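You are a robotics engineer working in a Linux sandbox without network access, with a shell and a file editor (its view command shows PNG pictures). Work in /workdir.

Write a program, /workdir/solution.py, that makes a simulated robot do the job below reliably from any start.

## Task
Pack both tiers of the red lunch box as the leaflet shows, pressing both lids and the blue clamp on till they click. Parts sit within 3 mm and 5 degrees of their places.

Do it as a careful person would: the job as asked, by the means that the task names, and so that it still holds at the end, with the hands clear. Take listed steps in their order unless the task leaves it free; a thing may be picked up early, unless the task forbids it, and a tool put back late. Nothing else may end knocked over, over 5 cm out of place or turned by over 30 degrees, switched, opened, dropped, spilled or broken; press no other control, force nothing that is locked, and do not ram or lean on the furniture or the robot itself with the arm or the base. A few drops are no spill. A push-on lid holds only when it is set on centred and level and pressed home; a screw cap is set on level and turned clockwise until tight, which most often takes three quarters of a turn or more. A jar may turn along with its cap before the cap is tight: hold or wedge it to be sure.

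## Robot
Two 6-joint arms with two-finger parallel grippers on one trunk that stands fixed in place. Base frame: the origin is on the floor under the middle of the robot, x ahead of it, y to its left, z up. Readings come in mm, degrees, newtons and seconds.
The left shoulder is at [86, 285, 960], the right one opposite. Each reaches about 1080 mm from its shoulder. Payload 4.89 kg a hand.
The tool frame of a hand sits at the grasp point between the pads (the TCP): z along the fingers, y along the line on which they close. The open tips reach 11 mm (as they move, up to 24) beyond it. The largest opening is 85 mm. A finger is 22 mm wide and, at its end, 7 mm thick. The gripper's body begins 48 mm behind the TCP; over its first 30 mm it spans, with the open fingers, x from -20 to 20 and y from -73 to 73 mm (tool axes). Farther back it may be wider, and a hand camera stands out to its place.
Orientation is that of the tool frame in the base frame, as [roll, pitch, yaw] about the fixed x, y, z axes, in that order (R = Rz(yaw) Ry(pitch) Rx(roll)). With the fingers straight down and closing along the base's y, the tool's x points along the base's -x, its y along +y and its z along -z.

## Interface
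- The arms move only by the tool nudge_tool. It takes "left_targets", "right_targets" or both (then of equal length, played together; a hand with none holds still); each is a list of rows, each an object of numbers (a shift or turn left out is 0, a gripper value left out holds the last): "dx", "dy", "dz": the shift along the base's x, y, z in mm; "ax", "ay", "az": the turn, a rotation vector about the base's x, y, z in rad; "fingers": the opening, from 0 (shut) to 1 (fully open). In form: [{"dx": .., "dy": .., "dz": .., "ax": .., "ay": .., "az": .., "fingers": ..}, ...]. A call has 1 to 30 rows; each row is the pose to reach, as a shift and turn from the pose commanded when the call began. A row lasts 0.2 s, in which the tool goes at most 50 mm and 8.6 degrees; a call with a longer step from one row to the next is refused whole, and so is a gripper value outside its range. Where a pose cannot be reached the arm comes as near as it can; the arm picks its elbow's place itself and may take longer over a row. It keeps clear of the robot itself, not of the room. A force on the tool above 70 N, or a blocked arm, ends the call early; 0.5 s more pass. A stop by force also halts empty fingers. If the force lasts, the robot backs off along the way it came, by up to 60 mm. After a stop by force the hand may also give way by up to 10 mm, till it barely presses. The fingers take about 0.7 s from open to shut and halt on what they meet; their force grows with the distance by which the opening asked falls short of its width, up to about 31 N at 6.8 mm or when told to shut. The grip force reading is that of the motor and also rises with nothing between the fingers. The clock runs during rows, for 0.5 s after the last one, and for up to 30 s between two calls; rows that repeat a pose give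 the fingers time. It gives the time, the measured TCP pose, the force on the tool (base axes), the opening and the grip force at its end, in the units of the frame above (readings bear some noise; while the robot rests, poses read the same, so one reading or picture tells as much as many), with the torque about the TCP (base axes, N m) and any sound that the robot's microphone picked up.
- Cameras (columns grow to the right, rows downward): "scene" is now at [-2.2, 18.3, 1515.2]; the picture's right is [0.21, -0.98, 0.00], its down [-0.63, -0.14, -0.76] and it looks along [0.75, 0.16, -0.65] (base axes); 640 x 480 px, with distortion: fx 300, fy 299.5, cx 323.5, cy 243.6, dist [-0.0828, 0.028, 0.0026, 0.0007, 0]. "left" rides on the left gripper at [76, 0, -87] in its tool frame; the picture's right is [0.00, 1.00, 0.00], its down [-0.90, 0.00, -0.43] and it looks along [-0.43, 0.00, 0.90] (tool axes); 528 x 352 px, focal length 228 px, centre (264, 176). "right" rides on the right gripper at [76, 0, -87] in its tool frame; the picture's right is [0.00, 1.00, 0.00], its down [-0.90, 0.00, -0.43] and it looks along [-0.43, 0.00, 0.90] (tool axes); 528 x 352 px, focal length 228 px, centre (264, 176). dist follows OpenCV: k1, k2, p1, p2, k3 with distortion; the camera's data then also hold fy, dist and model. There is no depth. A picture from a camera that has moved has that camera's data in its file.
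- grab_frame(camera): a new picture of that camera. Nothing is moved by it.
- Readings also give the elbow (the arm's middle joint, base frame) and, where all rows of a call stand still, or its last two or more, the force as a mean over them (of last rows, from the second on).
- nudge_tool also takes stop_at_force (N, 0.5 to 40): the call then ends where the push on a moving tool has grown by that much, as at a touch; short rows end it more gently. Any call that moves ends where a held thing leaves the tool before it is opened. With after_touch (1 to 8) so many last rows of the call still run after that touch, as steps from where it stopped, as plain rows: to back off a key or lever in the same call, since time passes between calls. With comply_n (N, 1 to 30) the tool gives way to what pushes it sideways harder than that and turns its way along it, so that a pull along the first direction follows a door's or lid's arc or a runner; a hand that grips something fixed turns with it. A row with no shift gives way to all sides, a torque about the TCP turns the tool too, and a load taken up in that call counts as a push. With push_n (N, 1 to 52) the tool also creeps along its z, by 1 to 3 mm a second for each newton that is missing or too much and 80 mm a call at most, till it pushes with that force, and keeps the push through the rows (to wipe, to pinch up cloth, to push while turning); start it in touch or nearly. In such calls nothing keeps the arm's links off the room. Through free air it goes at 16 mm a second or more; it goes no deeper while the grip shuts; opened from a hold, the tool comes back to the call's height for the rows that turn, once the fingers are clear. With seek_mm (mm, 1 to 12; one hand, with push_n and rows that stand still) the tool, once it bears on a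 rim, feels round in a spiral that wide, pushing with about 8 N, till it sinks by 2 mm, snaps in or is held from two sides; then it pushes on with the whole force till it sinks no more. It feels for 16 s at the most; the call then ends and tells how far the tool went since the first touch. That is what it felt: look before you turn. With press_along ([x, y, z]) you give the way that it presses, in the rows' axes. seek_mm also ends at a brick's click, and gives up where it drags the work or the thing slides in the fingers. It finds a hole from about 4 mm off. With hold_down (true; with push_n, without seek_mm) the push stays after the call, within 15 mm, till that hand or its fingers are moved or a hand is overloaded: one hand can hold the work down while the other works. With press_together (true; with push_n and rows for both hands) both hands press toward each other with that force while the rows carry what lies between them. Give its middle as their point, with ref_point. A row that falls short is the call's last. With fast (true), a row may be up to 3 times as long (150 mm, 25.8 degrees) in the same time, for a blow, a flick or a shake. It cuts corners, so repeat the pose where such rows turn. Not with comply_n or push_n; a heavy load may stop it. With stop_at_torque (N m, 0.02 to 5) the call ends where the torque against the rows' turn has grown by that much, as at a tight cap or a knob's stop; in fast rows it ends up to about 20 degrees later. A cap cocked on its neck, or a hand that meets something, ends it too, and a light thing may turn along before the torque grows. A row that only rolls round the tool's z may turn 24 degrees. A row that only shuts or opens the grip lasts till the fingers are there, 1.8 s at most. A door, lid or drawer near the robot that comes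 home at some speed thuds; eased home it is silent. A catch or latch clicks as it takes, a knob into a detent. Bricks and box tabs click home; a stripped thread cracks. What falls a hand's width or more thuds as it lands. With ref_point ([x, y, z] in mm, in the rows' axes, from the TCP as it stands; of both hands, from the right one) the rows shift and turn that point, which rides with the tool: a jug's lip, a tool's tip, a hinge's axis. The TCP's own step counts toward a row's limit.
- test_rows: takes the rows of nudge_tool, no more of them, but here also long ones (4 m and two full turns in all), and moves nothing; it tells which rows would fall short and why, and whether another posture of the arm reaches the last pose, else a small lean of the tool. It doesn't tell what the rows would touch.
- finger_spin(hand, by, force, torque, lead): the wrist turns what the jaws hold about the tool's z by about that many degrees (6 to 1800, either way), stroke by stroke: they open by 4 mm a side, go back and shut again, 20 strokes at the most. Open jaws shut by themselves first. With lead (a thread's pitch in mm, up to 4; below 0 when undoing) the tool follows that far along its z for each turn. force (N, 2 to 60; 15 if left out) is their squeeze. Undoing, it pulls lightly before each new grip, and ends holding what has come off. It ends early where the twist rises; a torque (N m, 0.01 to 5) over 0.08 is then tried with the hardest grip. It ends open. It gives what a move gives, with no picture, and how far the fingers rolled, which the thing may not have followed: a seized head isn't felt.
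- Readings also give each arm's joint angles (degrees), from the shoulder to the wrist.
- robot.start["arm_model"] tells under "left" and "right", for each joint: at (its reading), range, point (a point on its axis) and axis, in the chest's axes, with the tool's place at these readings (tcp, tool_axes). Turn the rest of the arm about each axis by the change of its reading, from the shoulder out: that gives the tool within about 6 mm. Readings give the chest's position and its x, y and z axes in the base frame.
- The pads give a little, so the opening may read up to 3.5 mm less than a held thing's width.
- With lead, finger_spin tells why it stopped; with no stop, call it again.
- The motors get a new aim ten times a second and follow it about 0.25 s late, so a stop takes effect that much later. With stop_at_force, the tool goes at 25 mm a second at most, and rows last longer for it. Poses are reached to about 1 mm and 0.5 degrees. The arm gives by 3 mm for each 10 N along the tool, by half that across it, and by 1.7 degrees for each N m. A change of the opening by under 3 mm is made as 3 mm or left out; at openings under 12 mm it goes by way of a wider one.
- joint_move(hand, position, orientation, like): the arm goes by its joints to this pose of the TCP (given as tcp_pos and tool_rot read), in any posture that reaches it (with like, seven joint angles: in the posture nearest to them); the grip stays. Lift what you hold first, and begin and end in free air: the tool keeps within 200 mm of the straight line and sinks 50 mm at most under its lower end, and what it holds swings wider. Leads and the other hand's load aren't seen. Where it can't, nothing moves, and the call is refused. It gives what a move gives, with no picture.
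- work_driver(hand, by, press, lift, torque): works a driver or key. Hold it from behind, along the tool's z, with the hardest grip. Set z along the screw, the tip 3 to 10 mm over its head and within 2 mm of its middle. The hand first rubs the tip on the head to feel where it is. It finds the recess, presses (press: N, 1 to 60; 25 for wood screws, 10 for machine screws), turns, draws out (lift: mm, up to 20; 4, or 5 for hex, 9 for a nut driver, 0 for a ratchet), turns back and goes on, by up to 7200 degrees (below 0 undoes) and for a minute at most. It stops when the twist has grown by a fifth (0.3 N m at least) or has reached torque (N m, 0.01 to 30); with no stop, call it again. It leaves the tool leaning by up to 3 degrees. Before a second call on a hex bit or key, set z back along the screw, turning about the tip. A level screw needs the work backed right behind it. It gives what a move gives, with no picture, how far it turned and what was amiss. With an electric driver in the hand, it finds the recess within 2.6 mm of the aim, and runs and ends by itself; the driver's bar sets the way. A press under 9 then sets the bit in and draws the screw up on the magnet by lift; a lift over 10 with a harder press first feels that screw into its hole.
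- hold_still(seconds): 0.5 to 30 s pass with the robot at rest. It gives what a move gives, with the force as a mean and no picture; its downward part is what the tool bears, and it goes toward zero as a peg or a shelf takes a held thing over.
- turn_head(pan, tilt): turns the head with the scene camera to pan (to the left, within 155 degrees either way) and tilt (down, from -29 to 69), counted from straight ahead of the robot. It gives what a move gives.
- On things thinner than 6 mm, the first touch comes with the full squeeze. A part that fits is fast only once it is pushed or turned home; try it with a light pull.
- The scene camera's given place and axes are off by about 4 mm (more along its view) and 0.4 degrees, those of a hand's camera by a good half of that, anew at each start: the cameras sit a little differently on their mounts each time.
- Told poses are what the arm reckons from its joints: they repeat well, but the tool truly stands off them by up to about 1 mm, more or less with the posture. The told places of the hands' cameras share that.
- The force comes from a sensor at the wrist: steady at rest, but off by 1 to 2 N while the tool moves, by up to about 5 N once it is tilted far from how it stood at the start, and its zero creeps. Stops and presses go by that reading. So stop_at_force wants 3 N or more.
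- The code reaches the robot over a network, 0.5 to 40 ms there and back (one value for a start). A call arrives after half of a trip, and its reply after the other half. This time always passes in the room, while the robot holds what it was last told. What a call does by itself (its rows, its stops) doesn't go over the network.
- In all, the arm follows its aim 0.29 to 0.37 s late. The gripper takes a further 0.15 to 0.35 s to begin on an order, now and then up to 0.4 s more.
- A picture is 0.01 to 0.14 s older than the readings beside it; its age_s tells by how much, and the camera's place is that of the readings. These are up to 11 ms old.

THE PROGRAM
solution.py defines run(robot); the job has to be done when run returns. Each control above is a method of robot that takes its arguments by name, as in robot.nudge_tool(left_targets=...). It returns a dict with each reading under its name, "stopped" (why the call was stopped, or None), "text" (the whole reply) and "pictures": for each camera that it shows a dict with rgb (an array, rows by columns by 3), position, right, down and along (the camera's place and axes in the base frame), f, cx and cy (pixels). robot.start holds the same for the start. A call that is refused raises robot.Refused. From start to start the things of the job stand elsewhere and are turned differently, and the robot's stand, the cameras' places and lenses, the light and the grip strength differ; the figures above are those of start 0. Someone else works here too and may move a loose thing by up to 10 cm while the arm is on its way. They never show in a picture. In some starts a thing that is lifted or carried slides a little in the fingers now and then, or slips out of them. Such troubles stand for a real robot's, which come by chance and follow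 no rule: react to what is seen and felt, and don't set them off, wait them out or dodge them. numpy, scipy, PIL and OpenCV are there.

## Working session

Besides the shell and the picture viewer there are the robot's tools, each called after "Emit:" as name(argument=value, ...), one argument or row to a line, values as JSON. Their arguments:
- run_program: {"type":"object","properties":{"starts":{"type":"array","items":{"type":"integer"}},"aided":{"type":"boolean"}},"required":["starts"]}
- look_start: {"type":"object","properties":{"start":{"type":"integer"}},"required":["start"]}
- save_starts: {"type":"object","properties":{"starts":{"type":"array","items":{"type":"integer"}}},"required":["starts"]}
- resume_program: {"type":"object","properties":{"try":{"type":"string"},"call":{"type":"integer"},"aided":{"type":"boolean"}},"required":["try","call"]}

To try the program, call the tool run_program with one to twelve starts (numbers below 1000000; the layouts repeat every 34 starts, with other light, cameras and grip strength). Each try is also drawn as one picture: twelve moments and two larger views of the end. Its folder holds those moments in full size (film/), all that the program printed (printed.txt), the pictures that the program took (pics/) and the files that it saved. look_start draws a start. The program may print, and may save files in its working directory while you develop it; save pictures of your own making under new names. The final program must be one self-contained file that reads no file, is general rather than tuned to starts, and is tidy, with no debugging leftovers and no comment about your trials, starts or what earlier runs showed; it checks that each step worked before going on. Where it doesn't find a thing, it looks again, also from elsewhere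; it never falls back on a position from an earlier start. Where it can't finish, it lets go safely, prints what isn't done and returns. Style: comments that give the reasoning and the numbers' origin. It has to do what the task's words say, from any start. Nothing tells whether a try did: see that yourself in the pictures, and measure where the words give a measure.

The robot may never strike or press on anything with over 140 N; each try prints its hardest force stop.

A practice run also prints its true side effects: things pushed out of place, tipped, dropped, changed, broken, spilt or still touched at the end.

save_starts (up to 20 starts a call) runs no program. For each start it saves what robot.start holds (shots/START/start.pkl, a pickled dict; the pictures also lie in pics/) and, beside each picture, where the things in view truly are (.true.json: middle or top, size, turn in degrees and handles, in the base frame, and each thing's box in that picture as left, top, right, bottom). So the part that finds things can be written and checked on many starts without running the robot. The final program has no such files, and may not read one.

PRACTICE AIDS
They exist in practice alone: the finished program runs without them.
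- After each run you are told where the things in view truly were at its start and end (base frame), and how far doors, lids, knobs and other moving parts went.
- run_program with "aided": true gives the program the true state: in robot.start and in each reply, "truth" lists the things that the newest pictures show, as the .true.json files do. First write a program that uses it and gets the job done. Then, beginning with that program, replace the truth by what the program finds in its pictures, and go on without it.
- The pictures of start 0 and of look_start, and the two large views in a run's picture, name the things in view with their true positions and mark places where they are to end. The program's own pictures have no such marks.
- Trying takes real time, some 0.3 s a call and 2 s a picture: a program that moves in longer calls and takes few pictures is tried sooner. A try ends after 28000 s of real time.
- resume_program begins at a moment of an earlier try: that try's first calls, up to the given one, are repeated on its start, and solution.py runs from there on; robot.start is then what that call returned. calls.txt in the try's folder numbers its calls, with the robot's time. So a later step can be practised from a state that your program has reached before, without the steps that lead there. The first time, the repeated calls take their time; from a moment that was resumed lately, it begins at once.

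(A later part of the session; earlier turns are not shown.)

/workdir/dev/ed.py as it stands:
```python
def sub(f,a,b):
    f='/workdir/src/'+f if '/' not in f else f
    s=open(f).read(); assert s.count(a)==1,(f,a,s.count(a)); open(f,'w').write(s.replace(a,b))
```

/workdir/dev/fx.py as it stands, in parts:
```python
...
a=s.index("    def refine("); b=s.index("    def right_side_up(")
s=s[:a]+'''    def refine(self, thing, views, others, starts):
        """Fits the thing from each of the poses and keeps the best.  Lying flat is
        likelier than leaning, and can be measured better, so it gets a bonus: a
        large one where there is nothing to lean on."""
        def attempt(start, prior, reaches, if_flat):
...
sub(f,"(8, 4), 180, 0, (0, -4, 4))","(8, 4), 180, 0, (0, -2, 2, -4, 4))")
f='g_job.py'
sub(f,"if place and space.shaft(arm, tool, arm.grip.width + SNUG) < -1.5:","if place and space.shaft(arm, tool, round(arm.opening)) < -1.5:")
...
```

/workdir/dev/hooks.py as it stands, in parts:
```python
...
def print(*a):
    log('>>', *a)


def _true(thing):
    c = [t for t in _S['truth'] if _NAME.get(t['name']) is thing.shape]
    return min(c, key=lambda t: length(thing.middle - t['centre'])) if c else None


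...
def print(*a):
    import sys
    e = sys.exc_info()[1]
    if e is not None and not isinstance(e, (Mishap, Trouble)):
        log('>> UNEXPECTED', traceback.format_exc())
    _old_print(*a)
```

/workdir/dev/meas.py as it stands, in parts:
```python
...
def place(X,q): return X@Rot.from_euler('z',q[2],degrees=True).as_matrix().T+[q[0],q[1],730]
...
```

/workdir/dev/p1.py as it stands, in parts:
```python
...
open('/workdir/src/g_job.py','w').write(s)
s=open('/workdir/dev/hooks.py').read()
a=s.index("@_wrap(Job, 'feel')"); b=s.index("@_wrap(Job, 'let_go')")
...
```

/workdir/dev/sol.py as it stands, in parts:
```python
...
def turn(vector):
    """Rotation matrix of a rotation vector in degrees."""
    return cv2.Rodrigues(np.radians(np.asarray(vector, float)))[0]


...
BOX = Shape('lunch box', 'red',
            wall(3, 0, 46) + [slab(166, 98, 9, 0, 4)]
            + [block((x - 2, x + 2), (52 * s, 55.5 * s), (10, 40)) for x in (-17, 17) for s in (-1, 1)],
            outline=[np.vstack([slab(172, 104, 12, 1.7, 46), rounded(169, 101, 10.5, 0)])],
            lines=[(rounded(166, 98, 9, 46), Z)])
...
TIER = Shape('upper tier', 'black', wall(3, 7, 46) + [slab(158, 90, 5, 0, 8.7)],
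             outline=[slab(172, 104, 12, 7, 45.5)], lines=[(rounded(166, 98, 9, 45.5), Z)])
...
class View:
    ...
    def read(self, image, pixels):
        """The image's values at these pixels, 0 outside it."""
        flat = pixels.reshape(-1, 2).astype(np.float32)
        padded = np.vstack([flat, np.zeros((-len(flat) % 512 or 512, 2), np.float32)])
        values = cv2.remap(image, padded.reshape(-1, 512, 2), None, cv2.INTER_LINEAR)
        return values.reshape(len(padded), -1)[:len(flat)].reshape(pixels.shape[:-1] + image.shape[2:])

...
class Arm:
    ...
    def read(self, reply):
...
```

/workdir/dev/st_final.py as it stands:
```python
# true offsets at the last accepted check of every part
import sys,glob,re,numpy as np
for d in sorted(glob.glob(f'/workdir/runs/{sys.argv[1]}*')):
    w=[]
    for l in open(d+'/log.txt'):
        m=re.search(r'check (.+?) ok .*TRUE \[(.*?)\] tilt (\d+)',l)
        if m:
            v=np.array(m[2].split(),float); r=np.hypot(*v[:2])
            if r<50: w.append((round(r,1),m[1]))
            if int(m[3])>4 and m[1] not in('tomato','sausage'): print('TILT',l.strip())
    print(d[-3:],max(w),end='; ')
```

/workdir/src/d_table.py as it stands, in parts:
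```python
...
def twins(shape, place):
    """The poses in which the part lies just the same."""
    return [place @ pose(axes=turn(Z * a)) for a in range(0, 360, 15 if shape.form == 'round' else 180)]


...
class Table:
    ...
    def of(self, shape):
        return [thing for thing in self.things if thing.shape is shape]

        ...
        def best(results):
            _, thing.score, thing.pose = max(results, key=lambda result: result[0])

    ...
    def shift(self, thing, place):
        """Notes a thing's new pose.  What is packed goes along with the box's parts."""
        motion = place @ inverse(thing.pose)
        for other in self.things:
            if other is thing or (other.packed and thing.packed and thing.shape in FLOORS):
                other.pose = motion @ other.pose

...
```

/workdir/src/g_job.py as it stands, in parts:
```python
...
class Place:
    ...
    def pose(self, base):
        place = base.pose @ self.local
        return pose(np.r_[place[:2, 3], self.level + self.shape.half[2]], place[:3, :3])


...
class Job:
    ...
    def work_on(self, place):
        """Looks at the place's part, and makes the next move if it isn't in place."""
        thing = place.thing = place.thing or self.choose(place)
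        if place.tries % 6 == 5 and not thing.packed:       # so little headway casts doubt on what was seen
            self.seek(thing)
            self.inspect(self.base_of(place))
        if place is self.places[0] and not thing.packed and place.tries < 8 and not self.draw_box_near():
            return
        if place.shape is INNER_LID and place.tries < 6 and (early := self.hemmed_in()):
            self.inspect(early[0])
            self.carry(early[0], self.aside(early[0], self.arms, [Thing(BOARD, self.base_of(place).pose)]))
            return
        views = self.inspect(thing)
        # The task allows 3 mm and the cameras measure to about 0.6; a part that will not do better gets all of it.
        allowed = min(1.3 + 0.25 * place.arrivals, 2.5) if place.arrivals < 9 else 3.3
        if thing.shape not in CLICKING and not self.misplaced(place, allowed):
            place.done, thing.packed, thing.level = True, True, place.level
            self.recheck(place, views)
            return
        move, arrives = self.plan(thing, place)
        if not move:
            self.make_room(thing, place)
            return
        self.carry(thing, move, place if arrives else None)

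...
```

```bash
cd /workdir; cat src/d_table.py
```

```text
# -------------------------------------------------------- what is on the table

CELL = 4.0              # of the maps of the table
MAP = block(np.arange(460, 1100, CELL), np.arange(-800, 840, CELL), [0]).reshape(160, -1, 3)
STOCK = ((BOX, 1), (LID, 1), (TIER, 1), (INNER_LID, 1), (CLAMP, 1), (DIVIDER, 1), (SALAD, 1), (STEW, 1),
         (OMELETTE, 2), (TOAST, 2), (ROLL, 3), (TOMATO, 2), (SAUSAGE, 2), (BROCCOLI, 2))
FOUND = 0.3             # the least support of a thing that is really there
OUTLINED = 0.42         # the same for the weakest support of a big part
SURE = 0.5              # food that is fitted rightly in close views mostly has more
TOPPLED = 62            # the tilt of a floret that lies on its side
FLORET_RESTS = np.array([np.eye(3), turn(X * 180)] + [turn(Z * a) @ turn(X * TOPPLED) for a in range(0, 360, 10)])
# What the edges leave open: a roll is nearly round, and toast may be fitted to its neighbour's edge.
SESAME_TRIALS = {shape: np.array([pose(axes=turn(X * a) @ turn(Z * b)) @ pose(shift)
                                  for a in range(0, 360, step) for b in (0, 180) for shift in shifts])
                 for shape, step, shifts in ((ROLL, 2, [0 * X]),
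                                             (TOAST, 90, block(np.arange(-2, 2.1), np.arange(-6, 6.1, 0.75), [0])))}


def on_map(values, points):
    """A map's values at these points."""
    cells = np.clip(((points - MAP[0, 0])[..., :2] / CELL).round().astype(int), 0, np.array(values.shape) - 1)
    return values[cells[..., 0], cells[..., 1]]


def orientations(shape, fallen):
    """The ways in which such a part may lie, coarsely; symmetric ones only once."""
    if shape in (TOMATO, BROCCOLI):
        return [np.eye(3)]
    if shape.form == 'round':
        return [np.eye(3)] + [turn(Z * a) @ turn(X * b) for a in range(0, 360, 20) for b in (15, 30, 50, 81)]
    if shape.form == 'long' or (shape is DIVIDER and fallen):
        rolls = [0] if shape is SAUSAGE else range(0, 180, 15)
        leans = [turn(Y * b) @ turn(X * c) for b in (-30, -15, 0, 15, 30) for c in rolls] + [turn(Y * 90)]
        return [turn(Z * a) @ lean for a in range(0, 180, 9 if shape is DIVIDER else 12) for lean in leans]
    leans = [np.eye(3)]
    if fallen:
        leans += [turn(axis * b) for axis in (X, Y) for b in (-25, -12, 12, 25)]
        leans += [turn(axis * b) for axis in (X, Y) for b in (-90, 90)]
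    return [turn(Z * a) @ lean for a in range(0, 180, 6) for lean in leans]


def twins(shape, place):
    """The poses in which the part lies just the same."""
    return [place @ pose(axes=turn(Z * a)) for a in range(0, 360, 15 if shape.form == 'round' else 180)]


def mismatch(shape, a, b):
    """The angle between two orientations, leaving aside what looks the same."""
    if shape.form == 'round':
        return angle(a[:3, 2], b[:3, 2])
    if shape is SAUSAGE:
        return 90 - abs(90 - angle(a[:3, 0], b[:3, 0]))
    agreement = (a[:3, :3] * b[:3, :3]).sum(0)
    flips = np.array([(1, 1, 1), (-1, -1, 1), (1, -1, -1), (-1, 1, -1)])[:4 if shape.form == 'long' else 2]
    return float(np.degrees(np.arccos(np.clip(((flips @ agreement).max() - 1) / 2, -1, 1))))


def squared(axes):
    """The nearest orientation with one of the part's own axes upright."""
    k = np.argmax(np.abs(axes[2]))
    return turn_onto(axes[:, k] * np.sign(axes[2, k]), Z) @ axes


def intrusion(thing, others):
    """How deep a small part in this pose would cut into what is packed, or into the box's walls."""
    points, depths = moved(thing.pose, np.vstack([thing.shape.sparse[:, :3] * share for share in (1, 0.5)])), [0]
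    for other in others:
        if other.packed and 'flat' not in (thing.shape.form, other.shape.form):
            planes = other.shape.planes[0]
            depths.append(-(moved(inverse(other.pose), points) @ planes[:, :3].T + planes[:, 3]).max(1).min())
        elif other.shape is BOX and thing.packed and thing.shape.radius < 60:
            depths.append((np.abs(moved(inverse(other.pose), points)[:, :2]) - (83, 49)).max())
    return max(depths)


class Table:
    """The table and all things on it, as learned from pictures."""

    def __init__(self):
        self.edge = None        # points along the table's edge
        self.inside = None      # map: distance from that edge
        self.board = None
        self.things = []

    def of(self, shape):
        return [thing for thing in self.things if thing.shape is shape]

    def without(self, *things):
        return [thing for thing in self.things if thing not in things]

    def ground(self, points):
        """The height of the table or the board under the points."""
        return TABLE + 2 * BOARD.half[2] * (self.board.covers(points) if self.board else 0 * points[..., 0])

    def floor(self, thing, points):
        """The height at which the thing would rest at these points.  A small one may
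        have fallen into any of the box's parts, a big one onto the box."""
        if thing.packed or thing.shape is BOARD:
            return thing.level + 0 * points[..., 0]
        level, small = self.ground(points), thing.shape.radius < 60
        for other in self.things:
            if other.shape in FLOORS and (small or other.packed):
                height = FLOORS[other.shape] - other.shape.half[2] if small else other.shape.half[2]
                level = np.maximum(level, (other.middle[2] + height) * other.covers(points))
        return level

    def room(self, things):
        """A map of the distance to these things, the board's edge and the table's."""
        taken = ((self.inside == 0) | (np.abs(self.board.inset(MAP)) < 2)).astype(np.uint8)
        for thing in things:
            cells = ((thing.corners() - MAP[0, 0])[:, 1::-1] / CELL).round().astype(np.int32)
            cv2.fillConvexPoly(taken, cv2.convexHull(cells), 1)
        return ndimage.distance_transform_edt(1 - taken) * CELL

    def space(self, thing, place, ignored=()):
        """The space around a thing when it is in this pose."""
        others = self.without(thing, *ignored)
        there = Thing(thing.shape, place)
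        rim = max([TABLE] + [other.corners()[:, 2].max() for other in others if other.shape.form == 'flat'
                             and other.shape is not LEAFLET and other.covers(there.middle)])
        return Space(self, others, there.corners()[:, 2].min(), rim)

    # ---- searching

    def evidence(self, view, shape, others):
        """Per pixel, how much it looks like the shape and whether it counts at all:
        known things of a similar colour say nothing about what is behind them."""
        value = view.colour(shape.colour)
        alike = {shape.colour}.union(*[group for group in LOOK_ALIKES if shape.colour in group])
        label = np.full_like(value, 2)
        view.paint(label, self.edge, 0)
        for other in sorted(others, key=lambda thing: thing.corners()[:, 2].min()):
            known = other.shape is LEAFLET or other.shape.colour in alike or shape is BOARD
            for points in other.shape.outline:
                if other.shape in FLOORS:       # nor do its walls; only its opening shows anything
                    view.paint(label, moved(other.pose, points), 2)
                    points = points[points[:, 2] == points[:, 2].max()]
                view.paint(label, moved(other.pose, points), 2 if known else int(other.shape is BOARD))
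        label = cv2.dilate(label, disc(3))
        if shape is TOAST:
            value = np.where(label == 1, np.maximum(view.colour('crust'), value // 4), value)
        weight = view.free * (label < 2)
        return np.dstack([value / np.float32(255) * weight, weight]).astype(np.float32)

    @staticmethod
    def votes(points, views, images):
        """The share of views in which each point has the colour; near views count more."""
        total = 0
        for view, image in zip(views, images):
            nearness = 300 ** 2 / ((points - view.eye) ** 2).sum(-1, keepdims=True)
            total = total + view.read(image, view.project(points)) * nearness
        return total[..., 0] / (total[..., 1] + 0.15)

    def candidates(self, thing, views, images, radius):
        """Spots around the thing where there is a patch of its colour and size."""
        shape = thing.shape
        apart = np.linalg.norm(MAP[..., :2] - thing.middle[:2], axis=2)
        allowed = (self.inside > 0) & (apart < radius + shape.radius)
        points = MAP[allowed]
        points[:, 2] = self.floor(thing, points) + np.percentile(shape.skin[:, 2], 70) + shape.half[2]
        votes = np.zeros(allowed.shape)
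        votes[allowed] = self.votes(points, views, images)
        size = np.sqrt(shape.half[0] * shape.half[1]) / CELL
        inner, outer = (ndimage.gaussian_filter(votes, blur) / (ndimage.gaussian_filter(1.0 * allowed, blur) + 0.01)
                        for blur in (0.5 * size, 1.3 * size))
        votes = inner - outer
        peaks = (votes == ndimage.maximum_filter(votes, int(2.2 * shape.half[:2].mean() / CELL) | 1))
        peaks &= (votes > max(0.02, 0.3 * votes.max())) & allowed
        spots = MAP[peaks][np.argsort(-votes[peaks])]
        spots[:, 2] = self.floor(thing, spots) + shape.half[2]
        return spots

    def rough_poses(self, shape, views, images, spot, fallen):
        """The poses near a spot that best keep the shape within its colour in all views."""
        cell = float(np.clip(shape.radius / 22, 1.5, 4))
        span = np.array([1.3 * shape.radius + 12] * 2 + [shape.radius + 12 if fallen else shape.half[2] + 16])
        count = (2 * span / cell).astype(int)
        grid = self.votes(np.indices(count).transpose(1, 2, 3, 0) * cell + spot - span, views, images)
        axes = np.array(orientations(shape, fallen))
        points = shape.sparse[:60 if len(axes) > 400 else 150, :3] @ axes.transpose(0, 2, 1)
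        places = np.tile(spot, (len(axes), 1))
        steps = block((-1, 0, 1), (-1, 0, 1), (-1, 0, 1) if fallen else (0,))
        for stride in (4, 4, 2, 2, 1):
            trials = places[:, None] + steps * stride * cell
            cloud = trials[:, :, None] + points[:, None]
            floor = self.ground(cloud) if fallen else spot[2] - shape.half[2]
            sunk = (floor - cloud[..., 2]).max(-1)
            lift = np.maximum(sunk, 0) if fallen else sunk
            cloud[..., 2] += lift[..., None]
            trials[..., 2] += lift
            index = np.clip(((cloud - spot + span) / cell + 0.5).astype(int), 0, count - 1)
            merit = ndimage.gaussian_filter(grid, stride / 3)[index[..., 0], index[..., 1], index[..., 2]].mean(-1)
            places, merit = trials[np.arange(len(axes)), merit.argmax(1)], merit.max(1)
            keep = np.argsort(-merit)[:max(90, 2 * len(axes) // 3)]
            axes, points, places = axes[keep], points[keep], places[keep]
        poses = []
        for candidate in sorted(map(pose, places, axes), key=lambda place: -self.overlap(shape, place, views, images)):
            if len(poses) < 5 and all(mismatch(shape, candidate, other) > 20 for other in poses):
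                poses.append(candidate)
        return poses

    @staticmethod
    def overlap(shape, place, views, images):
        """The pixels of its colour that a shape would cover, less the other ones."""
        total = 0.0
        for view, image in zip(views, images):
            cover = np.zeros(image.shape[:2], np.uint8)
            for points in shape.outline:
                view.paint(cover, moved(place, points), 1)
            x, y, wide, high = cv2.boundingRect(cover)
            window = np.s_[y:y + high, x:x + wide]
            total += image[window][cover[window] > 0].sum(0) @ (2.5, -1)
        return total

    def settled(self, thing):
        """The nearest pose in which the thing lies flat on what is under it."""
        axes = np.eye(3) if thing.shape.form == 'round' else squared(thing.pose[:3, :3])
        if thing.shape is BROCCOLI:
            axes = FLORET_RESTS[np.argmax(FLORET_RESTS[:, :, 2] @ thing.pose[:3, 2])]
        elif thing.shape is ROLL and abs(axes[2, 0]) < 0.5:
            # It is round enough to stay turned about its length.
            rolled = heading((axes.T @ thing.pose[:3, :3])[1:, 1])
            axes = axes @ turn(X * rolled * (abs(rolled) > 4.5))
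        depth = (thing.shape.corners @ axes[2]).min()
        return pose(np.r_[thing.middle[:2], self.floor(thing, thing.middle) - depth], axes)

    def may_lean(self, thing, others):
        """Whether the thing is close enough to another, or to the board's edge, to lean on it."""
        cloud = thing.cloud()
        near = [other.cloud() for other in others if other is not self.board and not other.packed
                and length(other.middle - thing.middle) < other.shape.radius + thing.shape.radius + 3]
        return (any(cKDTree(points).query(cloud)[0].min() < 3 for points in near)
                or np.abs(self.board.inset(cloud)).min() < 3)

    def refine(self, thing, views, others, starts):
        """Fits the thing from each of the poses and keeps the best.  Lying flat is
        likelier than leaning, and can be measured better, so it gets a bonus: a
        large one where there is nothing to lean on."""
        def attempt(start, prior, reaches, if_flat):
            thing.pose = start
            if prior is RESTING:
                thing.pose = self.settled(thing)
            fit([thing], views, [prior], others, reaches)
            cloud = thing.cloud()
            under = thing.level if thing.packed else self.ground(cloud)
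            sunk = np.minimum(under - cloud[:, 2], np.abs(self.board.inset(cloud))).max()
            score = support(thing, views, others) / (1 + max(intrusion(thing, others) - 2.5, 0) / 2)
            score *= on_map(self.inside, thing.middle) > 0
            # Nothing here is thin enough to prop a part up by less than 3 mm.
            propped = np.abs(thing.corners() - moved(self.settled(thing), thing.shape.corners))[:, 2].max() > 3
            bonus = 1 if propped else if_flat * (1 if prior is not RESTING or self.may_lean(thing, others) else 1.3)
            if thing.shape is OMELETTE and thing.packed and angle(thing.pose[:3, 2], top) < 30:
                bonus *= 1.35       # on its side it looks much the same, but it seldom tumbles
            if thing.shape in SESAME:
                bonus *= 1 + strewn(thing.shape, np.array(twins(thing.shape, thing.pose)), views, others).max() / 3
            return score * bonus / (1 + max(sunk - 1.5, 0) / 8), score, thing.pose

        def best(results):
            _, thing.score, thing.pose = max(results, key=lambda result: result[0])

        top = thing.pose[:3, 2]
        best([attempt(start, leeway(6, 12), (6, 4, 3, 2, 1.5), 1.08) for start in starts])
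        reaches = (1.5, 1.5) if thing.shape is TOAST else (4, 3, 2, 1.5)
        best([attempt(start, prior, reaches, bonus) for start in self.right_side_up(thing, views, others, top)
              for prior, bonus in ((leeway(4, 8), 0.7), (RESTING, 1.08))])

    def right_side_up(self, thing, views, others, top):
        """The outline does not tell which side of a food is its top.  These are its
        poses with z through the top; `top` is what was believed so far."""
        if thing.shape is TOMATO:
            return [pose(thing.middle)]
        if thing.shape is BROCCOLI:
            merit = crowned(thing, views, others, FLORET_RESTS[:, :, 2])
            return [pose(thing.middle, FLORET_RESTS[k]) for k in {0, np.argmax(merit)}]
        if thing.shape in SESAME:
            poses = np.vstack([start @ SESAME_TRIALS[thing.shape] for start in (thing.pose, self.settled(thing))])
            flat = np.cos(4 * np.arctan2(poses[:, 2, 1], poses[:, 2, 2]))
            aside = np.linalg.norm(poses[:, :3, 3] - thing.middle, axis=1)
            likely = 0.05 * flat + (0.25 if thing.packed else 0.07) * poses[:, :3, 2] @ top - aside / 60
            return [poses[np.argmax(strewn(thing.shape, poses, views, others) + likely)]]
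        if thing.shape.form != 'long' and thing.shape is not DIVIDER:
            return [thing.pose]
        if thing.shape is SAUSAGE:
            along = thing.pose[:3, 0]
            return [pose(thing.middle, turn(Z * heading(along)) @ turn(Y * (angle(along, Z) - 90)))]
        sides = [thing.pose @ pose(axes=turn(X * a)) for a in (0, 90, 180, 270)]
        # Top and bottom look alike; one that tumbled points away from where it came from.
        likely = top + Z + 0.3 * unit(thing.middle - (self.board.middle if thing.origin is None else thing.origin))
        return [max(sides[k::2], key=lambda side: side[:3, 2] @ likely) for k in range(1 + (thing.shape is OMELETTE))]

    def search(self, like, views, others, count=1, radius=1e4, fallen=False):
        """Up to `count` things like this one within a radius of it, the surest first."""
        shape, found = like.shape, []
        images = [self.evidence(view, shape, others) for view in views]
        for spot in self.candidates(like, views, images, radius)[:count + 5]:
            best = sorted((k for k, view in enumerate(views) if view.read(view.free, view.project(spot)) > 0),
                          key=lambda k: length(views[k].eye - spot))[:6]
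            if not best:
                continue
            close = [views[k] for k in best]
            starts = self.rough_poses(shape, close, [images[k] for k in best], spot, fallen or shape.form != 'flat')
            thing = copy.copy(like)
            self.refine(thing, close, others, starts + [pose(spot, like.pose[:3, :3])])
            if thing.score < SURE and shape.form == 'long':
                thing = max(thing, self.comb(like, spot, close, others), key=lambda thing: thing.score)
            found.append(thing)
            if sum(thing.score > 0.6 for thing in found) >= count:
                break
        kept = []
        for thing in sorted(found, key=lambda thing: -thing.score):
            if thing.score > FOUND and all(length(thing.middle - other.middle) > 1.5 * shape.half.min() + 3
                                           for other in kept + others if other.shape.form == shape.form):
                kept.append(thing)
        return kept[:count]

    # ---- keeping track

    def shift(self, thing, place):
        """Notes a thing's new pose.  What is packed goes along with the box's parts."""
        motion = place @ inverse(thing.pose)
        for other in self.things:
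            if other is thing or (other.packed and thing.packed and thing.shape in FLOORS):
                other.pose = motion @ other.pose

    def follow(self, base, views, *ignored):
        """Measures a part of the box again; returns whether it is still about where it was."""
        others, results = self.without(base, *ignored), []
        for shift in (0 * X, 10 * X, -10 * X, 10 * Y, -10 * Y, 35 * X, -35 * X):
            again = Thing(base.shape, base.pose @ pose(shift))
            fit([again], views, [RESTING], others, (9, 6, 4, 3, 2, 1.5))
            score = weakest_support(again, views, others)
            results.append((score - 0.14 * (length(again.middle - base.middle) > 3), again.pose))
            if score > 0.62:
                break
        base.score, place = max(results, key=lambda result: result[0])
        if base.score > OUTLINED:
            self.shift(base, place)
        return base.score > OUTLINED

    def locate(self, thing, views, radius):
        """Finds a thing again within a radius of where it was; returns whether it did."""
        others, again = self.without(thing), copy.copy(thing)
        if radius > 1e3:        # it may have been taken for something else
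            others = others[:2] + [other for other in others[2:]
                                   if other.packed or other.score > SURE or other.shape is thing.shape]
        # An edge may be taken for one beside it: the other side of a rim, or a neighbour's.
        step = 6 if thing.shape.form == 'flat' else 4 * thing.packed
        ways = (0 * X, X, -X, Y, -Y) if step else (0 * X,)
        self.refine(again, views, others, [thing.pose @ pose(step * way) for way in ways])
        again.score += 0.02
        found = [again] + self.search(thing, views, others, 1, radius)
        if again.score < 0.6 and thing.shape.form == 'flat' and thing.shape is not BOX:     # it may have fallen over
            found += self.search(thing, views, others, 1, radius, fallen=True)
        best = max(found, key=lambda other: other.score)
        if best.score < SURE and thing.shape.form == 'long' and len(views) < 5:
            spot = (best if best.score > FOUND else thing).middle
            best = max(best, self.comb(thing, spot, views, others), key=lambda other: other.score)
        if best.score > FOUND:
            thing.score = best.score
            self.shift(thing, max(twins(thing.shape, best.pose), key=lambda twin: twin[:3, 0] @ thing.pose[:3, 0]))
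        return best.score > FOUND

    def comb(self, like, spot, views, others):
        """Tries many poses around a spot by their edges alone.  Colour can mislead: toast
        has that of the board, and rice in the shade that of the table."""
        trials, shifts = [], [0 * X] + [turn(Z * a) @ X * 9 for a in range(0, 360, 60)]
        for shift, yaw in itertools.product(shifts, range(0, 180, 20)):
            trial = copy.copy(like)
            trial.pose = pose(spot + shift, turn(Z * yaw))
            trial.pose = self.settled(trial)
            fit([trial], views, [RESTING], others, (8, 5, 3, 2))
            trials.append((support(trial, views, others), trial.pose))
        self.refine(trial, views, others, [place for _, place in sorted(trials, key=lambda result: -result[0])[:3]])
        return trial

    def notice(self, views, subject):
        """Checks that the other things in view are still where they were."""
        if subject.packed and subject.shape is not BOX:
            self.follow(max((thing for thing in self.without(subject) if thing.packed and thing.shape in FLOORS),
                            key=lambda thing: thing.middle[2]), views)
        for thing in self.without(subject)[2:]:
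            others = self.without(thing)
            if not thing.packed and in_view(thing, views, others) and support(thing, views, others) < 0.15:
                self.locate(thing, views, 120)

    # ---- the first survey

    def patch(self, colour, views, height, allowed):
        """A map of the patches of a colour on a level plane that are wider than a hand."""
        images = [np.dstack([view.colour(colour) / 255 * view.free, view.free]).astype(np.float32) for view in views]
        mask = (self.votes(MAP + Z * height, views, images) > 0.55) & allowed
        mask = ndimage.binary_opening(ndimage.binary_fill_holes(mask), disc(15))
        cores = ndimage.binary_erosion(mask, disc(25))
        if not cores.any():
            raise Trouble(f'nothing of the colour "{colour}" is in view')
        return ndimage.binary_propagation(cores, mask=mask)

    def find_furniture(self, views):
        """Finds the table's edges, the board and the leaflet."""
        top = np.zeros(MAP.shape[:2], np.uint8)
        bare = np.argwhere(self.patch('table', views, TABLE, True))
        cv2.fillConvexPoly(top, cv2.convexHull(bare[:, ::-1].astype(np.int32)), 1)
        self.inside = ndimage.distance_transform_edt(np.pad(top, 1))[1:-1, 1:-1] * CELL
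        self.edge = MAP[self.inside == CELL] + Z * TABLE

        wood = MAP[self.patch('wood', views, TABLE + 12, self.inside > 8)]
        middle, _, yaw = cv2.minAreaRect(wood[:, :2].astype(np.float32))
        self.board = self.best_resting(BOARD, views, [pose((*middle, TABLE + 6), turn(Z * (yaw + a)))
                                                      for a in (0, 90)])

        # The leaflet stands at the back and faces the robot: try all places there.
        white = [np.dstack([(view.colour('white') / 255 - view.colour('table') / 255) * view.free, view.free])
                 .astype(np.float32) for view in views]
        sheet = block(np.linspace(-200, 200, 17), [0], (-143, -135, -156, -164)) @ turn(X * 30)
        signs = np.tile((1, 1, -1, -1), 17)     # white above its lower edge, table below
        starts = [pose((x, y, TABLE + LEAFLET.half[2]), turn(Z * (yaw - 90)))
                  for x in range(980, 1200, 8) for y in range(-300, 301, 12) for yaw in (-8, -4, 0, 4, 8)]
        merit = self.votes(np.array([moved(start, sheet) for start in starts]), views, white) @ signs
        self.things = [self.board, self.best_resting(LEAFLET, views, [starts[np.argmax(merit)]])]
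        self.inside[self.things[1].inset(MAP) > -12] = 0       # its pictures and edges are not to pass for parts

    @staticmethod
    def best_resting(shape, views, starts):
        things = [Thing(shape, start) for start in starts]
        for thing in things:
            fit([thing], views, [RESTING], reaches=(12, 8, 5, 3, 2))
            thing.score = support(thing, views, [])
        return max(things, key=lambda thing: thing.score)

    def find_stock(self, views, stock=STOCK):
        """Looks for the parts that are still missing; returns the names of those not found."""
        missing = []
        for shape, count in stock:
            for fallen in (False, True) if shape.form == 'flat' else (True,):
                if len(self.of(shape)) < count:
                    self.things += self.search(Thing(shape, pose()), views, self.things,
                                               count - len(self.of(shape)), fallen=fallen)
            missing += [shape.name] * (count - len(self.of(shape)))
        return missing

    def face_box(self, views):
        """Turns the box's x toward the end that has the pale ribs for the divider."""
        box = self.of(BOX)[0]

        def paleness(place):
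            points = moved(place, block((17.5, 34.2), (-46.5, 46.5), np.arange(-12, 13, 2)))
            colours = []
            for view in views:
                pixels = view.project(points)
                seen = (view.read(view.free, pixels) > 0) & ~hidden(points, view.eye, self.things)
                colours.append(view.read(view.rgb, pixels[seen]))
            red, green, _ = np.vstack(colours).T
            return np.mean(green / np.maximum(red, 20))

        box.pose = max(twins(BOX, box.pose), key=paleness)

    def calibrate(self, all_views):
        """Finds each camera's mounting errors from all the things in its views together."""
        for camera in dict.fromkeys(view.camera for view in all_views):
            views = [view for view in all_views if view.camera is camera]
            things = [thing for thing in self.things if thing.shape is not LEAFLET
                      and sum(view.read(view.free, view.project(thing.middle)) for view in views) > 1]
            priors = []
            for thing in things:
                flat = self.settled(thing)
                resting = mismatch(thing.shape, flat, thing.pose) < 0.5
                thing.pose = flat if resting else thing.pose
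                priors.append(RESTING if resting else leeway(4, 6))
            fit(things, views, priors, self.without(*things), (4, 3, 2, 1.5), camera)

    def take_stock(self, views):
        """Finds everything.  The big parts first serve to calibrate the cameras,
        which the search for the small ones needs."""
        self.find_furniture(views)
        self.find_stock(views, STOCK[:4])
        self.calibrate(views)
        self.things = self.things[:2]
        missing = self.find_stock(views)
        self.calibrate(views)
        return missing


# The heights of the floors over the bottoms of these parts.
FLOORS = {BOX: 4.0, INNER_LID: 2.5, TIER: 8.7, LID: 9.7}
```

```bash
cd /workdir; ls -t dev/*.png | grep -i -E "leaf|sheet|flat" | head; ls dev/*.png | wc -l; ls dev | head -150 | tr '\n' ' '; sed -n 40,58p dev/hooks.py; grep -n "TRUE" dev/hooks.py
```

```text
3
all.sh build.py data.py e1.py e10.py e11.py e12.py e13.py e14.py e15.py e16.py e17.py e18.py e19.py e2.py e20.py e21.py e22.py e23.py e24.py e25.py e26.py e27.py e28.py e29.py e3.py e30.py e31.py e32.py e33.py e34.py e35.py e36.py e37.py e38.py e39.py e4.py e40.py e41.py e42.py e43.py e44.py e45.py e46.py e47.py e48.py e49.py e5.py e50.py e51.py e52.py e53.py e54.py e55.py e56.py e57.py e58.py e59.py e6.py e60.py e61.py e62.py e63.py e7.py e8.py e9.py ed.py ev.py exp1.py exp10.py exp11.py exp12.py exp13.py exp14.py exp15.py exp2.py exp3.py exp4.py exp5.py exp6.py exp7.py exp8.py exp9.py explib.py final_050.py fx.py hooks.py lg.py m1.py m2.py m3.py meas.py mkexp.py moments.py odd.sh p.py p1.py p2.py p3.py packed.py packed0.png packed1.png packed2.png probe.py q.py q2.py q3.py same.py shapefit.py sol.py st_close.py st_final.py st_place.py st_press.py survey_prog.py t1.py t10.py t11.py t12.py t13.py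 t14.py t2.py t3.py t4.py t5.py t6.py t7.py t8.py t9.py two.sh def print(*a):
    log('>>', *a)


def _true(thing):
    c = [t for t in _S['truth'] if _NAME.get(t['name']) is thing.shape]
    return min(c, key=lambda t: length(thing.middle - t['centre'])) if c else None


def _err(thing):
    t = _true(thing)
    if not t:
        return '(no truth)'
    sh = thing.shape
    y = t['yaw'] + (90 if sh in (ROLL, TOAST, DIVIDER) else 0)
    dy = (heading(thing.pose[:3, 0]) - y + 90) % 180 - 90 if sh.form != 'round' else 0
    return f"err {thing.middle - t['centre']} yaw {dy:.1f} tilt {thing.tilt:.0f}/{t['tilt']}"


186:        s = f"TRUE {turn(Z * -a) @ (np.array(t['centre']) - b['centre']) * (1, 1, 0) - place.local[:3, 3]} tilt {t['tilt']}"
```

```bash
cd /workdir; sed -n 172,196p dev/hooks.py; find . -maxdepth 2 -iname "*leaf*" | head; find /tmp -maxdepth 2 -iname "*leaf*" | head; grep -h "check salad.* ok" runs/04[89]*/log.txt | cut -c1-170 | head -30
```

```text
@_wrap(Job, 'let_go')
def _(f, job, arm, opening, lift):
    log(f'  let go at bottom {arm.load.corners()[:, 2].min() - TABLE if arm.load else 0:.1f} F {arm.force} opening {arm.opening}>{opening:.1f}')
    f(job, arm, opening, lift)


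@_wrap(Job, 'misplaced')
def _(f, job, place, allowed):
    r = f(job, place, allowed); thing = place.thing; base = job.base_of(place); goal = place.pose(base)
    t, b = _true(thing), _true(base); s = ''
    if t and b:
        a = min((b['yaw'], b['yaw'] + 180), key=lambda a: -turn(Z * a)[:, 0] @ base.pose[:3, 0])
        s = f"TRUE {turn(Z * -a) @ (np.array(t['centre']) - b['centre']) * (1, 1, 0) - place.local[:3, 3]} tilt {t['tilt']}"
    if thing.packed and (r or not place.done):
        log(f'  check {thing.shape.name} {"OFF" if r else "ok"} {base.pose[:3, :3].T @ (thing.middle - goal[:3, 3])} turn {mismatch(thing.shape, thing.pose, goal):.1f}', s)
    return r


_run = run


def run(robot):
    t0 = time.time()
./tmp/leafH.pkl
./tmp/leaf7.py
./tmp/leaf5.py
./tmp/leaf.py
./tmp/leaf4.py
./tmp/leaf6.py
./tmp/leaf2.py
./tmp/leaf3.py
[575]   check salad cup ok [-0.3 -0.1 -0. ] turn 0.0 TRUE [-0.8 -0.  -0. ] tilt 0
[654]   check salad cup ok [ 0.6 -0.6 -0. ] turn 0.0 TRUE [ 0.8 -0.  -0. ] tilt 0
[512]   check salad cup ok [-0.7  0.1  0. ] turn 0.0 TRUE [ 0.1 -0.1 -0. ] tilt 0
[619]   check salad cup ok [ 0.8  0.1 -0. ] turn 0.0 TRUE [ 1.2 -0.4 -0. ] tilt 0
[553]   check salad cup ok [-0.6  0.5 -0. ] turn 0.0 TRUE [-0.8  0.  -0. ] tilt 0
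[466]   check salad cup ok [0.  0.1 0. ] turn 0.0 TRUE [ 0.1 -0.1 -0. ] tilt 0
[439]   check salad cup ok [ 0.7  0.4 -0. ] turn 0.0 TRUE [-0.  -0.1 -0. ] tilt 0
[472]   check salad cup ok [-0.1 -0.5 -0. ] turn 0.0 TRUE [ 0.1 -1.1 -0. ] tilt 0
[489]   check salad cup ok [ 1.  -0.6  0. ] turn 0.0 TRUE [ 1.1 -1.  -0. ] tilt 0
[484]   check salad cup ok [0.7 0.5 0. ] turn 0.0 TRUE [ 1.1 -0.  -0. ] tilt 0
[637]   check salad cup ok [-0.6  0.2  0. ] turn 0.0 TRUE [-0.3  1.2 -0. ] tilt 0
[531]   check salad cup ok [-0.3  0.1 -0. ] turn 0.0 TRUE [-0.1 -0.1 -0. ] tilt 0
[556]   check salad cup ok [-0.2  0.1 -0. ] turn 0.0 TRUE [ 0.2  0.  -0. ] tilt 0
[547]   check salad cup ok [-0.9 -0.3  0. ] turn 0.0 TRUE [ 0.5 -1.  -0. ] tilt 0
[508]   check salad cup ok [-0.6 -0.9 -0. ] turn 0.0 TRUE [ 0.2 -1.  -0. ] tilt 0
[558]   check salad cup ok [ 0.6 -0.2  0. ] turn 0.0 TRUE [ 0.9  0.1 -0. ] tilt 0
[468]   check salad cup ok [0.9 0.8 0. ] turn 0.0 TRUE [ 1.2  1.  -0. ] tilt 0
[623]   check salad cup ok [ 0.3 -0.7  0. ] turn 0.0 TRUE [ 0.8 -0.5 -0. ] tilt 0
[551]   check salad cup ok [-0.1 -0.1  0. ] turn 0.0 TRUE [-0.3 -0.1 -0. ] tilt 0
[582]   check salad cup ok [ 0.2  0.2 -0. ] turn 0.0 TRUE [ 0.2 -0.  -0. ] tilt 0
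[525]   check salad cup ok [ 0.9  0.5 -0. ] turn 0.0 TRUE [ 0.9 -0.  -0. ] tilt 0
[584]   check salad cup ok [-0.2 -0.1 -0. ] turn 0.0 TRUE [-0.8 -0.  -0. ] tilt 0
[596]   check salad cup ok [-0.8 -0.7 -0. ] turn 0.0 TRUE [-0.8  0.1 -0. ] tilt 0
[476]   check salad cup ok [-0.2 -0.  -0. ] turn 0.0 TRUE [ 0.2  1.  -0. ] tilt 0find: ‘/tmp/bash_tool_6ca0d3e7-3650-4dc5-b7de-49c7266ad059’: Permission denied
```

```bash
cd /workdir; ls -S tmp/*.png | head -0; grep -n "imwrite\|save(" tmp/leaf*.py | cut -c1-160; ls tmp | grep -i -E "^(lf|leaf|sr|sheet)" | head -20
```

```text
tmp/leaf.py:22:    cv2.imwrite('tmp/a.png',(acc/np.maximum(w,1)[...,None])[:,:,::-1])
tmp/leaf2.py:49:cv2.imwrite('tmp/a.png',np.clip(acc/np.maximum(w,1)[...,None]*1.3,0,255).astype(np.uint8)[:,:,::-1])
tmp/leaf3.py:38:    cv2.imwrite(f'tmp/panel{n}.png',panel(29+80.4*c,34+88*r)[:,:,::-1])
tmp/leaf3.py:39:cv2.imwrite(f'tmp/panel12.png',panel(29+80.4+30,34+88*2,100)[:,:,::-1])
tmp/leaf3.py:40:cv2.imwrite(f'tmp/panel13.png',panel(29+80.4*3+20,34+88*2,120)[:,:,::-1])
tmp/leaf5.py:22:    cv2.imwrite('tmp/a.png',a[400:1800,:])
tmp/leaf5.py:24:    cv2.imwrite('tmp/b.png',a[400:1800,:])
tmp/leaf6.py:44:    cv2.imwrite('tmp/a.png',np.vstack(ims))
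tmp/leaf7.py:34:cv2.imwrite('tmp/a.png',np.vstack(ims))
leaf.py
leaf2.py
leaf3.py
leaf4.py
leaf5.py
leaf6.py
leaf7.py
leafH.pkl
src_048
```

```bash
cd /workdir; ls tmp/panel*; python - <<'E'
import cv2,numpy as np
ims=[cv2.imread(f'/workdir/tmp/panel{n}.png') for n in range(1,14) if cv2.imread(f'/workdir/tmp/panel{n}.png') is not None]
print([i.shape for i in ims])
ims=[cv2.resize(i,(400,420),interpolation=cv2.INTER_AREA) for i in ims]
while len(ims)%4: ims.append(ims[0]*0)
cv2.imwrite('/workdir/tmp/a.png',np.vstack([np.hstack(ims[k:k+4]) for k in range(0,min(len(ims),12),4)]))
E
```

```text
tmp/panel1.png
tmp/panel10.png
tmp/panel11.png
tmp/panel12.png
tmp/panel13.png
tmp/panel2.png
tmp/panel3.png
tmp/panel4.png
tmp/panel5.png
tmp/panel6.png
tmp/panel7.png
tmp/panel8.png
tmp/panel9.png
[(900, 840, 3), (900, 840, 3), (900, 840, 3), (900, 840, 3), (900, 840, 3), (900, 840, 3), (900, 840, 3), (900, 840, 3), (900, 840, 3), (900, 840, 3), (900, 840, 3), (900, 1000, 3), (900, 1200, 3)]
```

View /workdir/tmp/a.png

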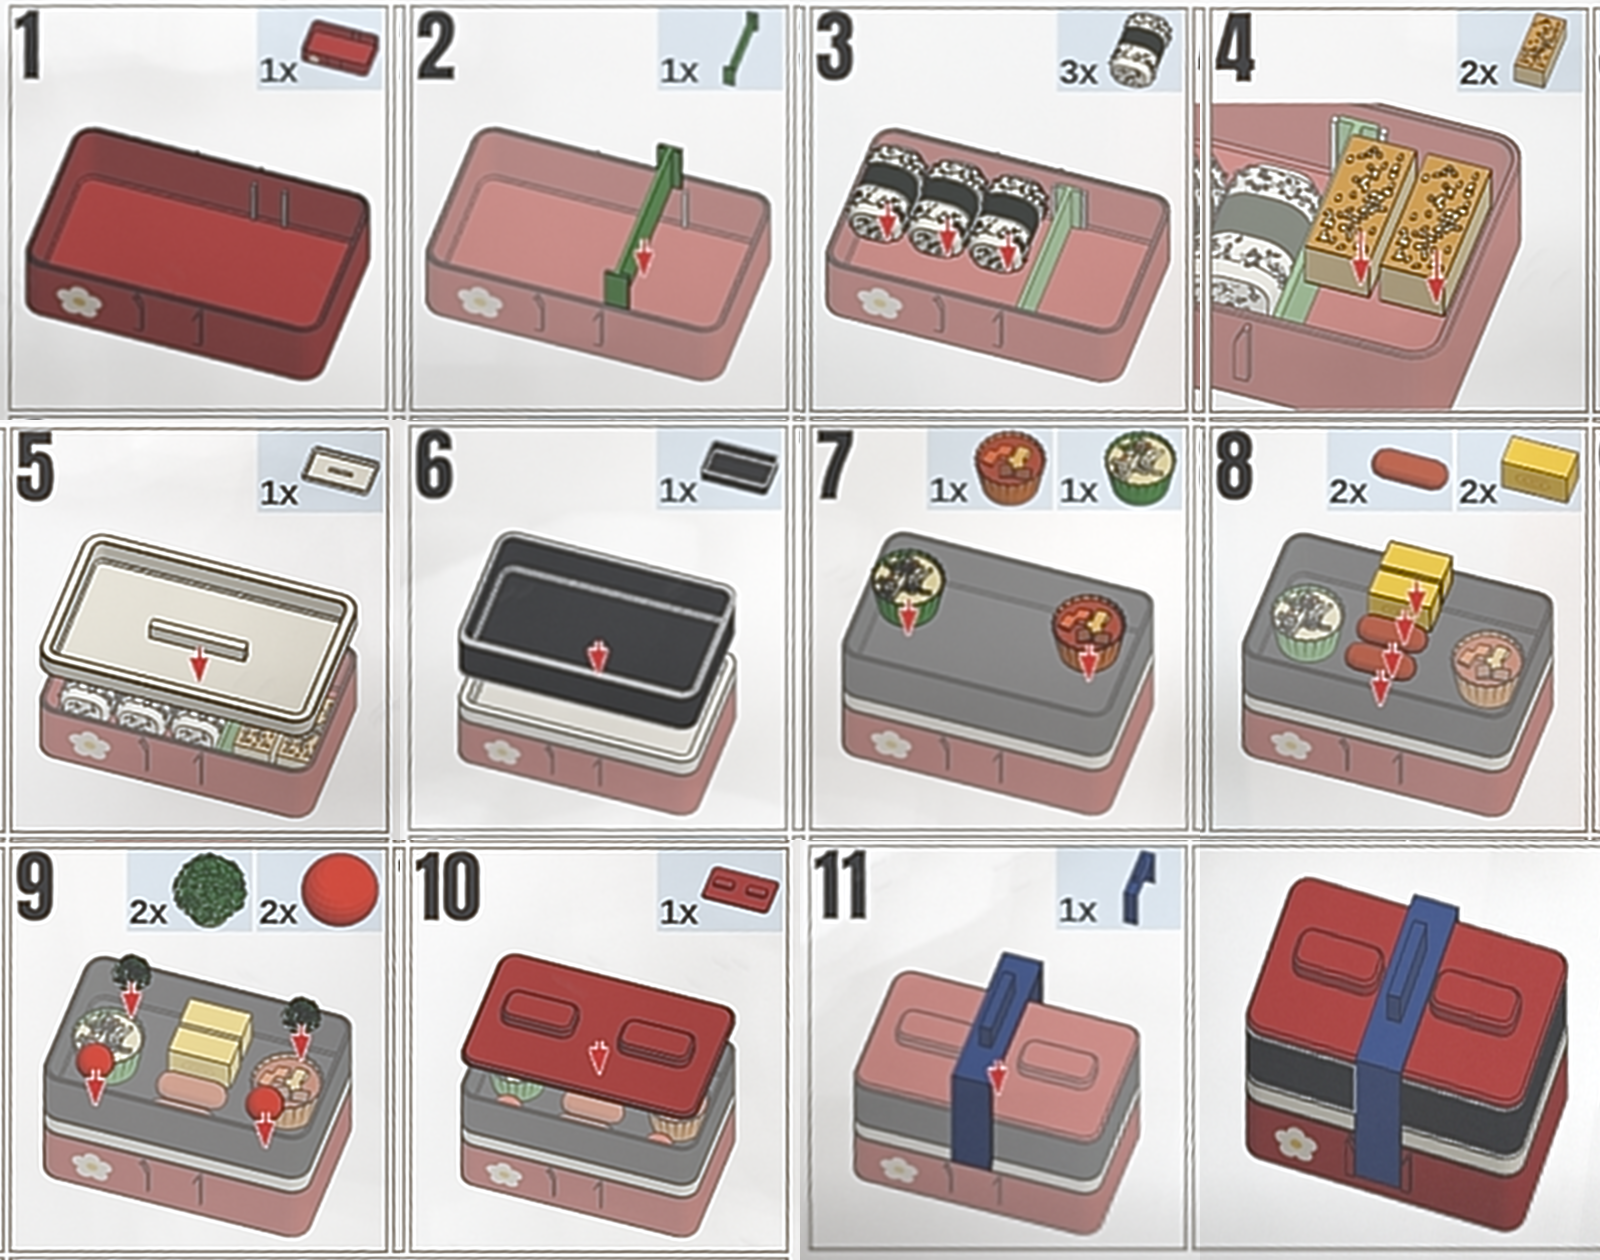

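```bash
cd /workdir/dev; cat > p.py <<'E'
from ed import sub
sub('d_table.py', '''def mismatch(shape, a, b):''', '''def facing(shape, place, like):
    """Of these poses, the one whose x points most nearly as that of another pose does."""
    return max(twins(shape, place), key=lambda twin: twin[:3, 0] @ like[:3, 0])


def mismatch(shape, a, b):''')
sub('d_table.py', '''            self.shift(thing, max(twins(thing.shape, best.pose), key=lambda twin: twin[:3, 0] @ thing.pose[:3, 0]))
''', '''            self.shift(thing, facing(thing.shape, best.pose, thing.pose))
''')
sub('g_job.py', '''            place.done, thing.packed, thing.level = True, True, place.level
''', '''            place.done, thing.packed, thing.level = True, True, place.level
            if thing.shape is TIER:     # its ends look alike, but the leaflet has the salad over the rolls
                thing.pose = facing(TIER, thing.pose, self.table.of(BOX)[0].pose)
''')
E
python p.py
python - <<'E'
s=open('/workdir/dev/hooks.py').read()
old="""    if t and b:
        a = min((b['yaw'], b['yaw'] + 180), key=lambda a: -turn(Z * a)[:, 0] @ base.pose[:3, 0])
"""
new="""    bx = _true(job.table.of(BOX)[0])
    if t and b and bx:
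        a = min((b['yaw'], b['yaw'] + 180), key=lambda a: -np.cos(np.radians(a - bx['yaw'])))
"""
assert old in s
open('/workdir/dev/hooks.py','w').write(s.replace(old,new))
s=open('/workdir/dev/st_final.py').read().replace("if r<50: w.append","w.append")
open('/workdir/dev/st_final.py','w').write(s)
E
sed -n 56,70p hooks.py; ls ../runs/049_start193 | head -30 | tr '\n' ' '
```

```text
    return f"err {thing.middle - t['centre']} yaw {dy:.1f} tilt {thing.tilt:.0f}/{t['tilt']}"


def _event(kind, thing, views, **more):
    job = _S['job']
    _S['events'].append(dict(kind=kind, call=_S['calls'], subject=job.table.things.index(thing) if thing in job.table.things else None,
        things=[(t.shape.name, t.pose, t.packed) for t in job.table.things], levels=[t.level for t in job.table.things], truth=_S['truth'],
        views=[(v.number, v.side, v.tool, v.opening) for v in views], **more))


def _wrap(cls, name):
    def deco(g):
        f = getattr(cls, name)
        static = isinstance(cls.__dict__[name], staticmethod)
        h = lambda *a, **k: g(f, *a, **k)
calls.txt events.pkl film film.png log.txt pics printed.txt solution.py 
```

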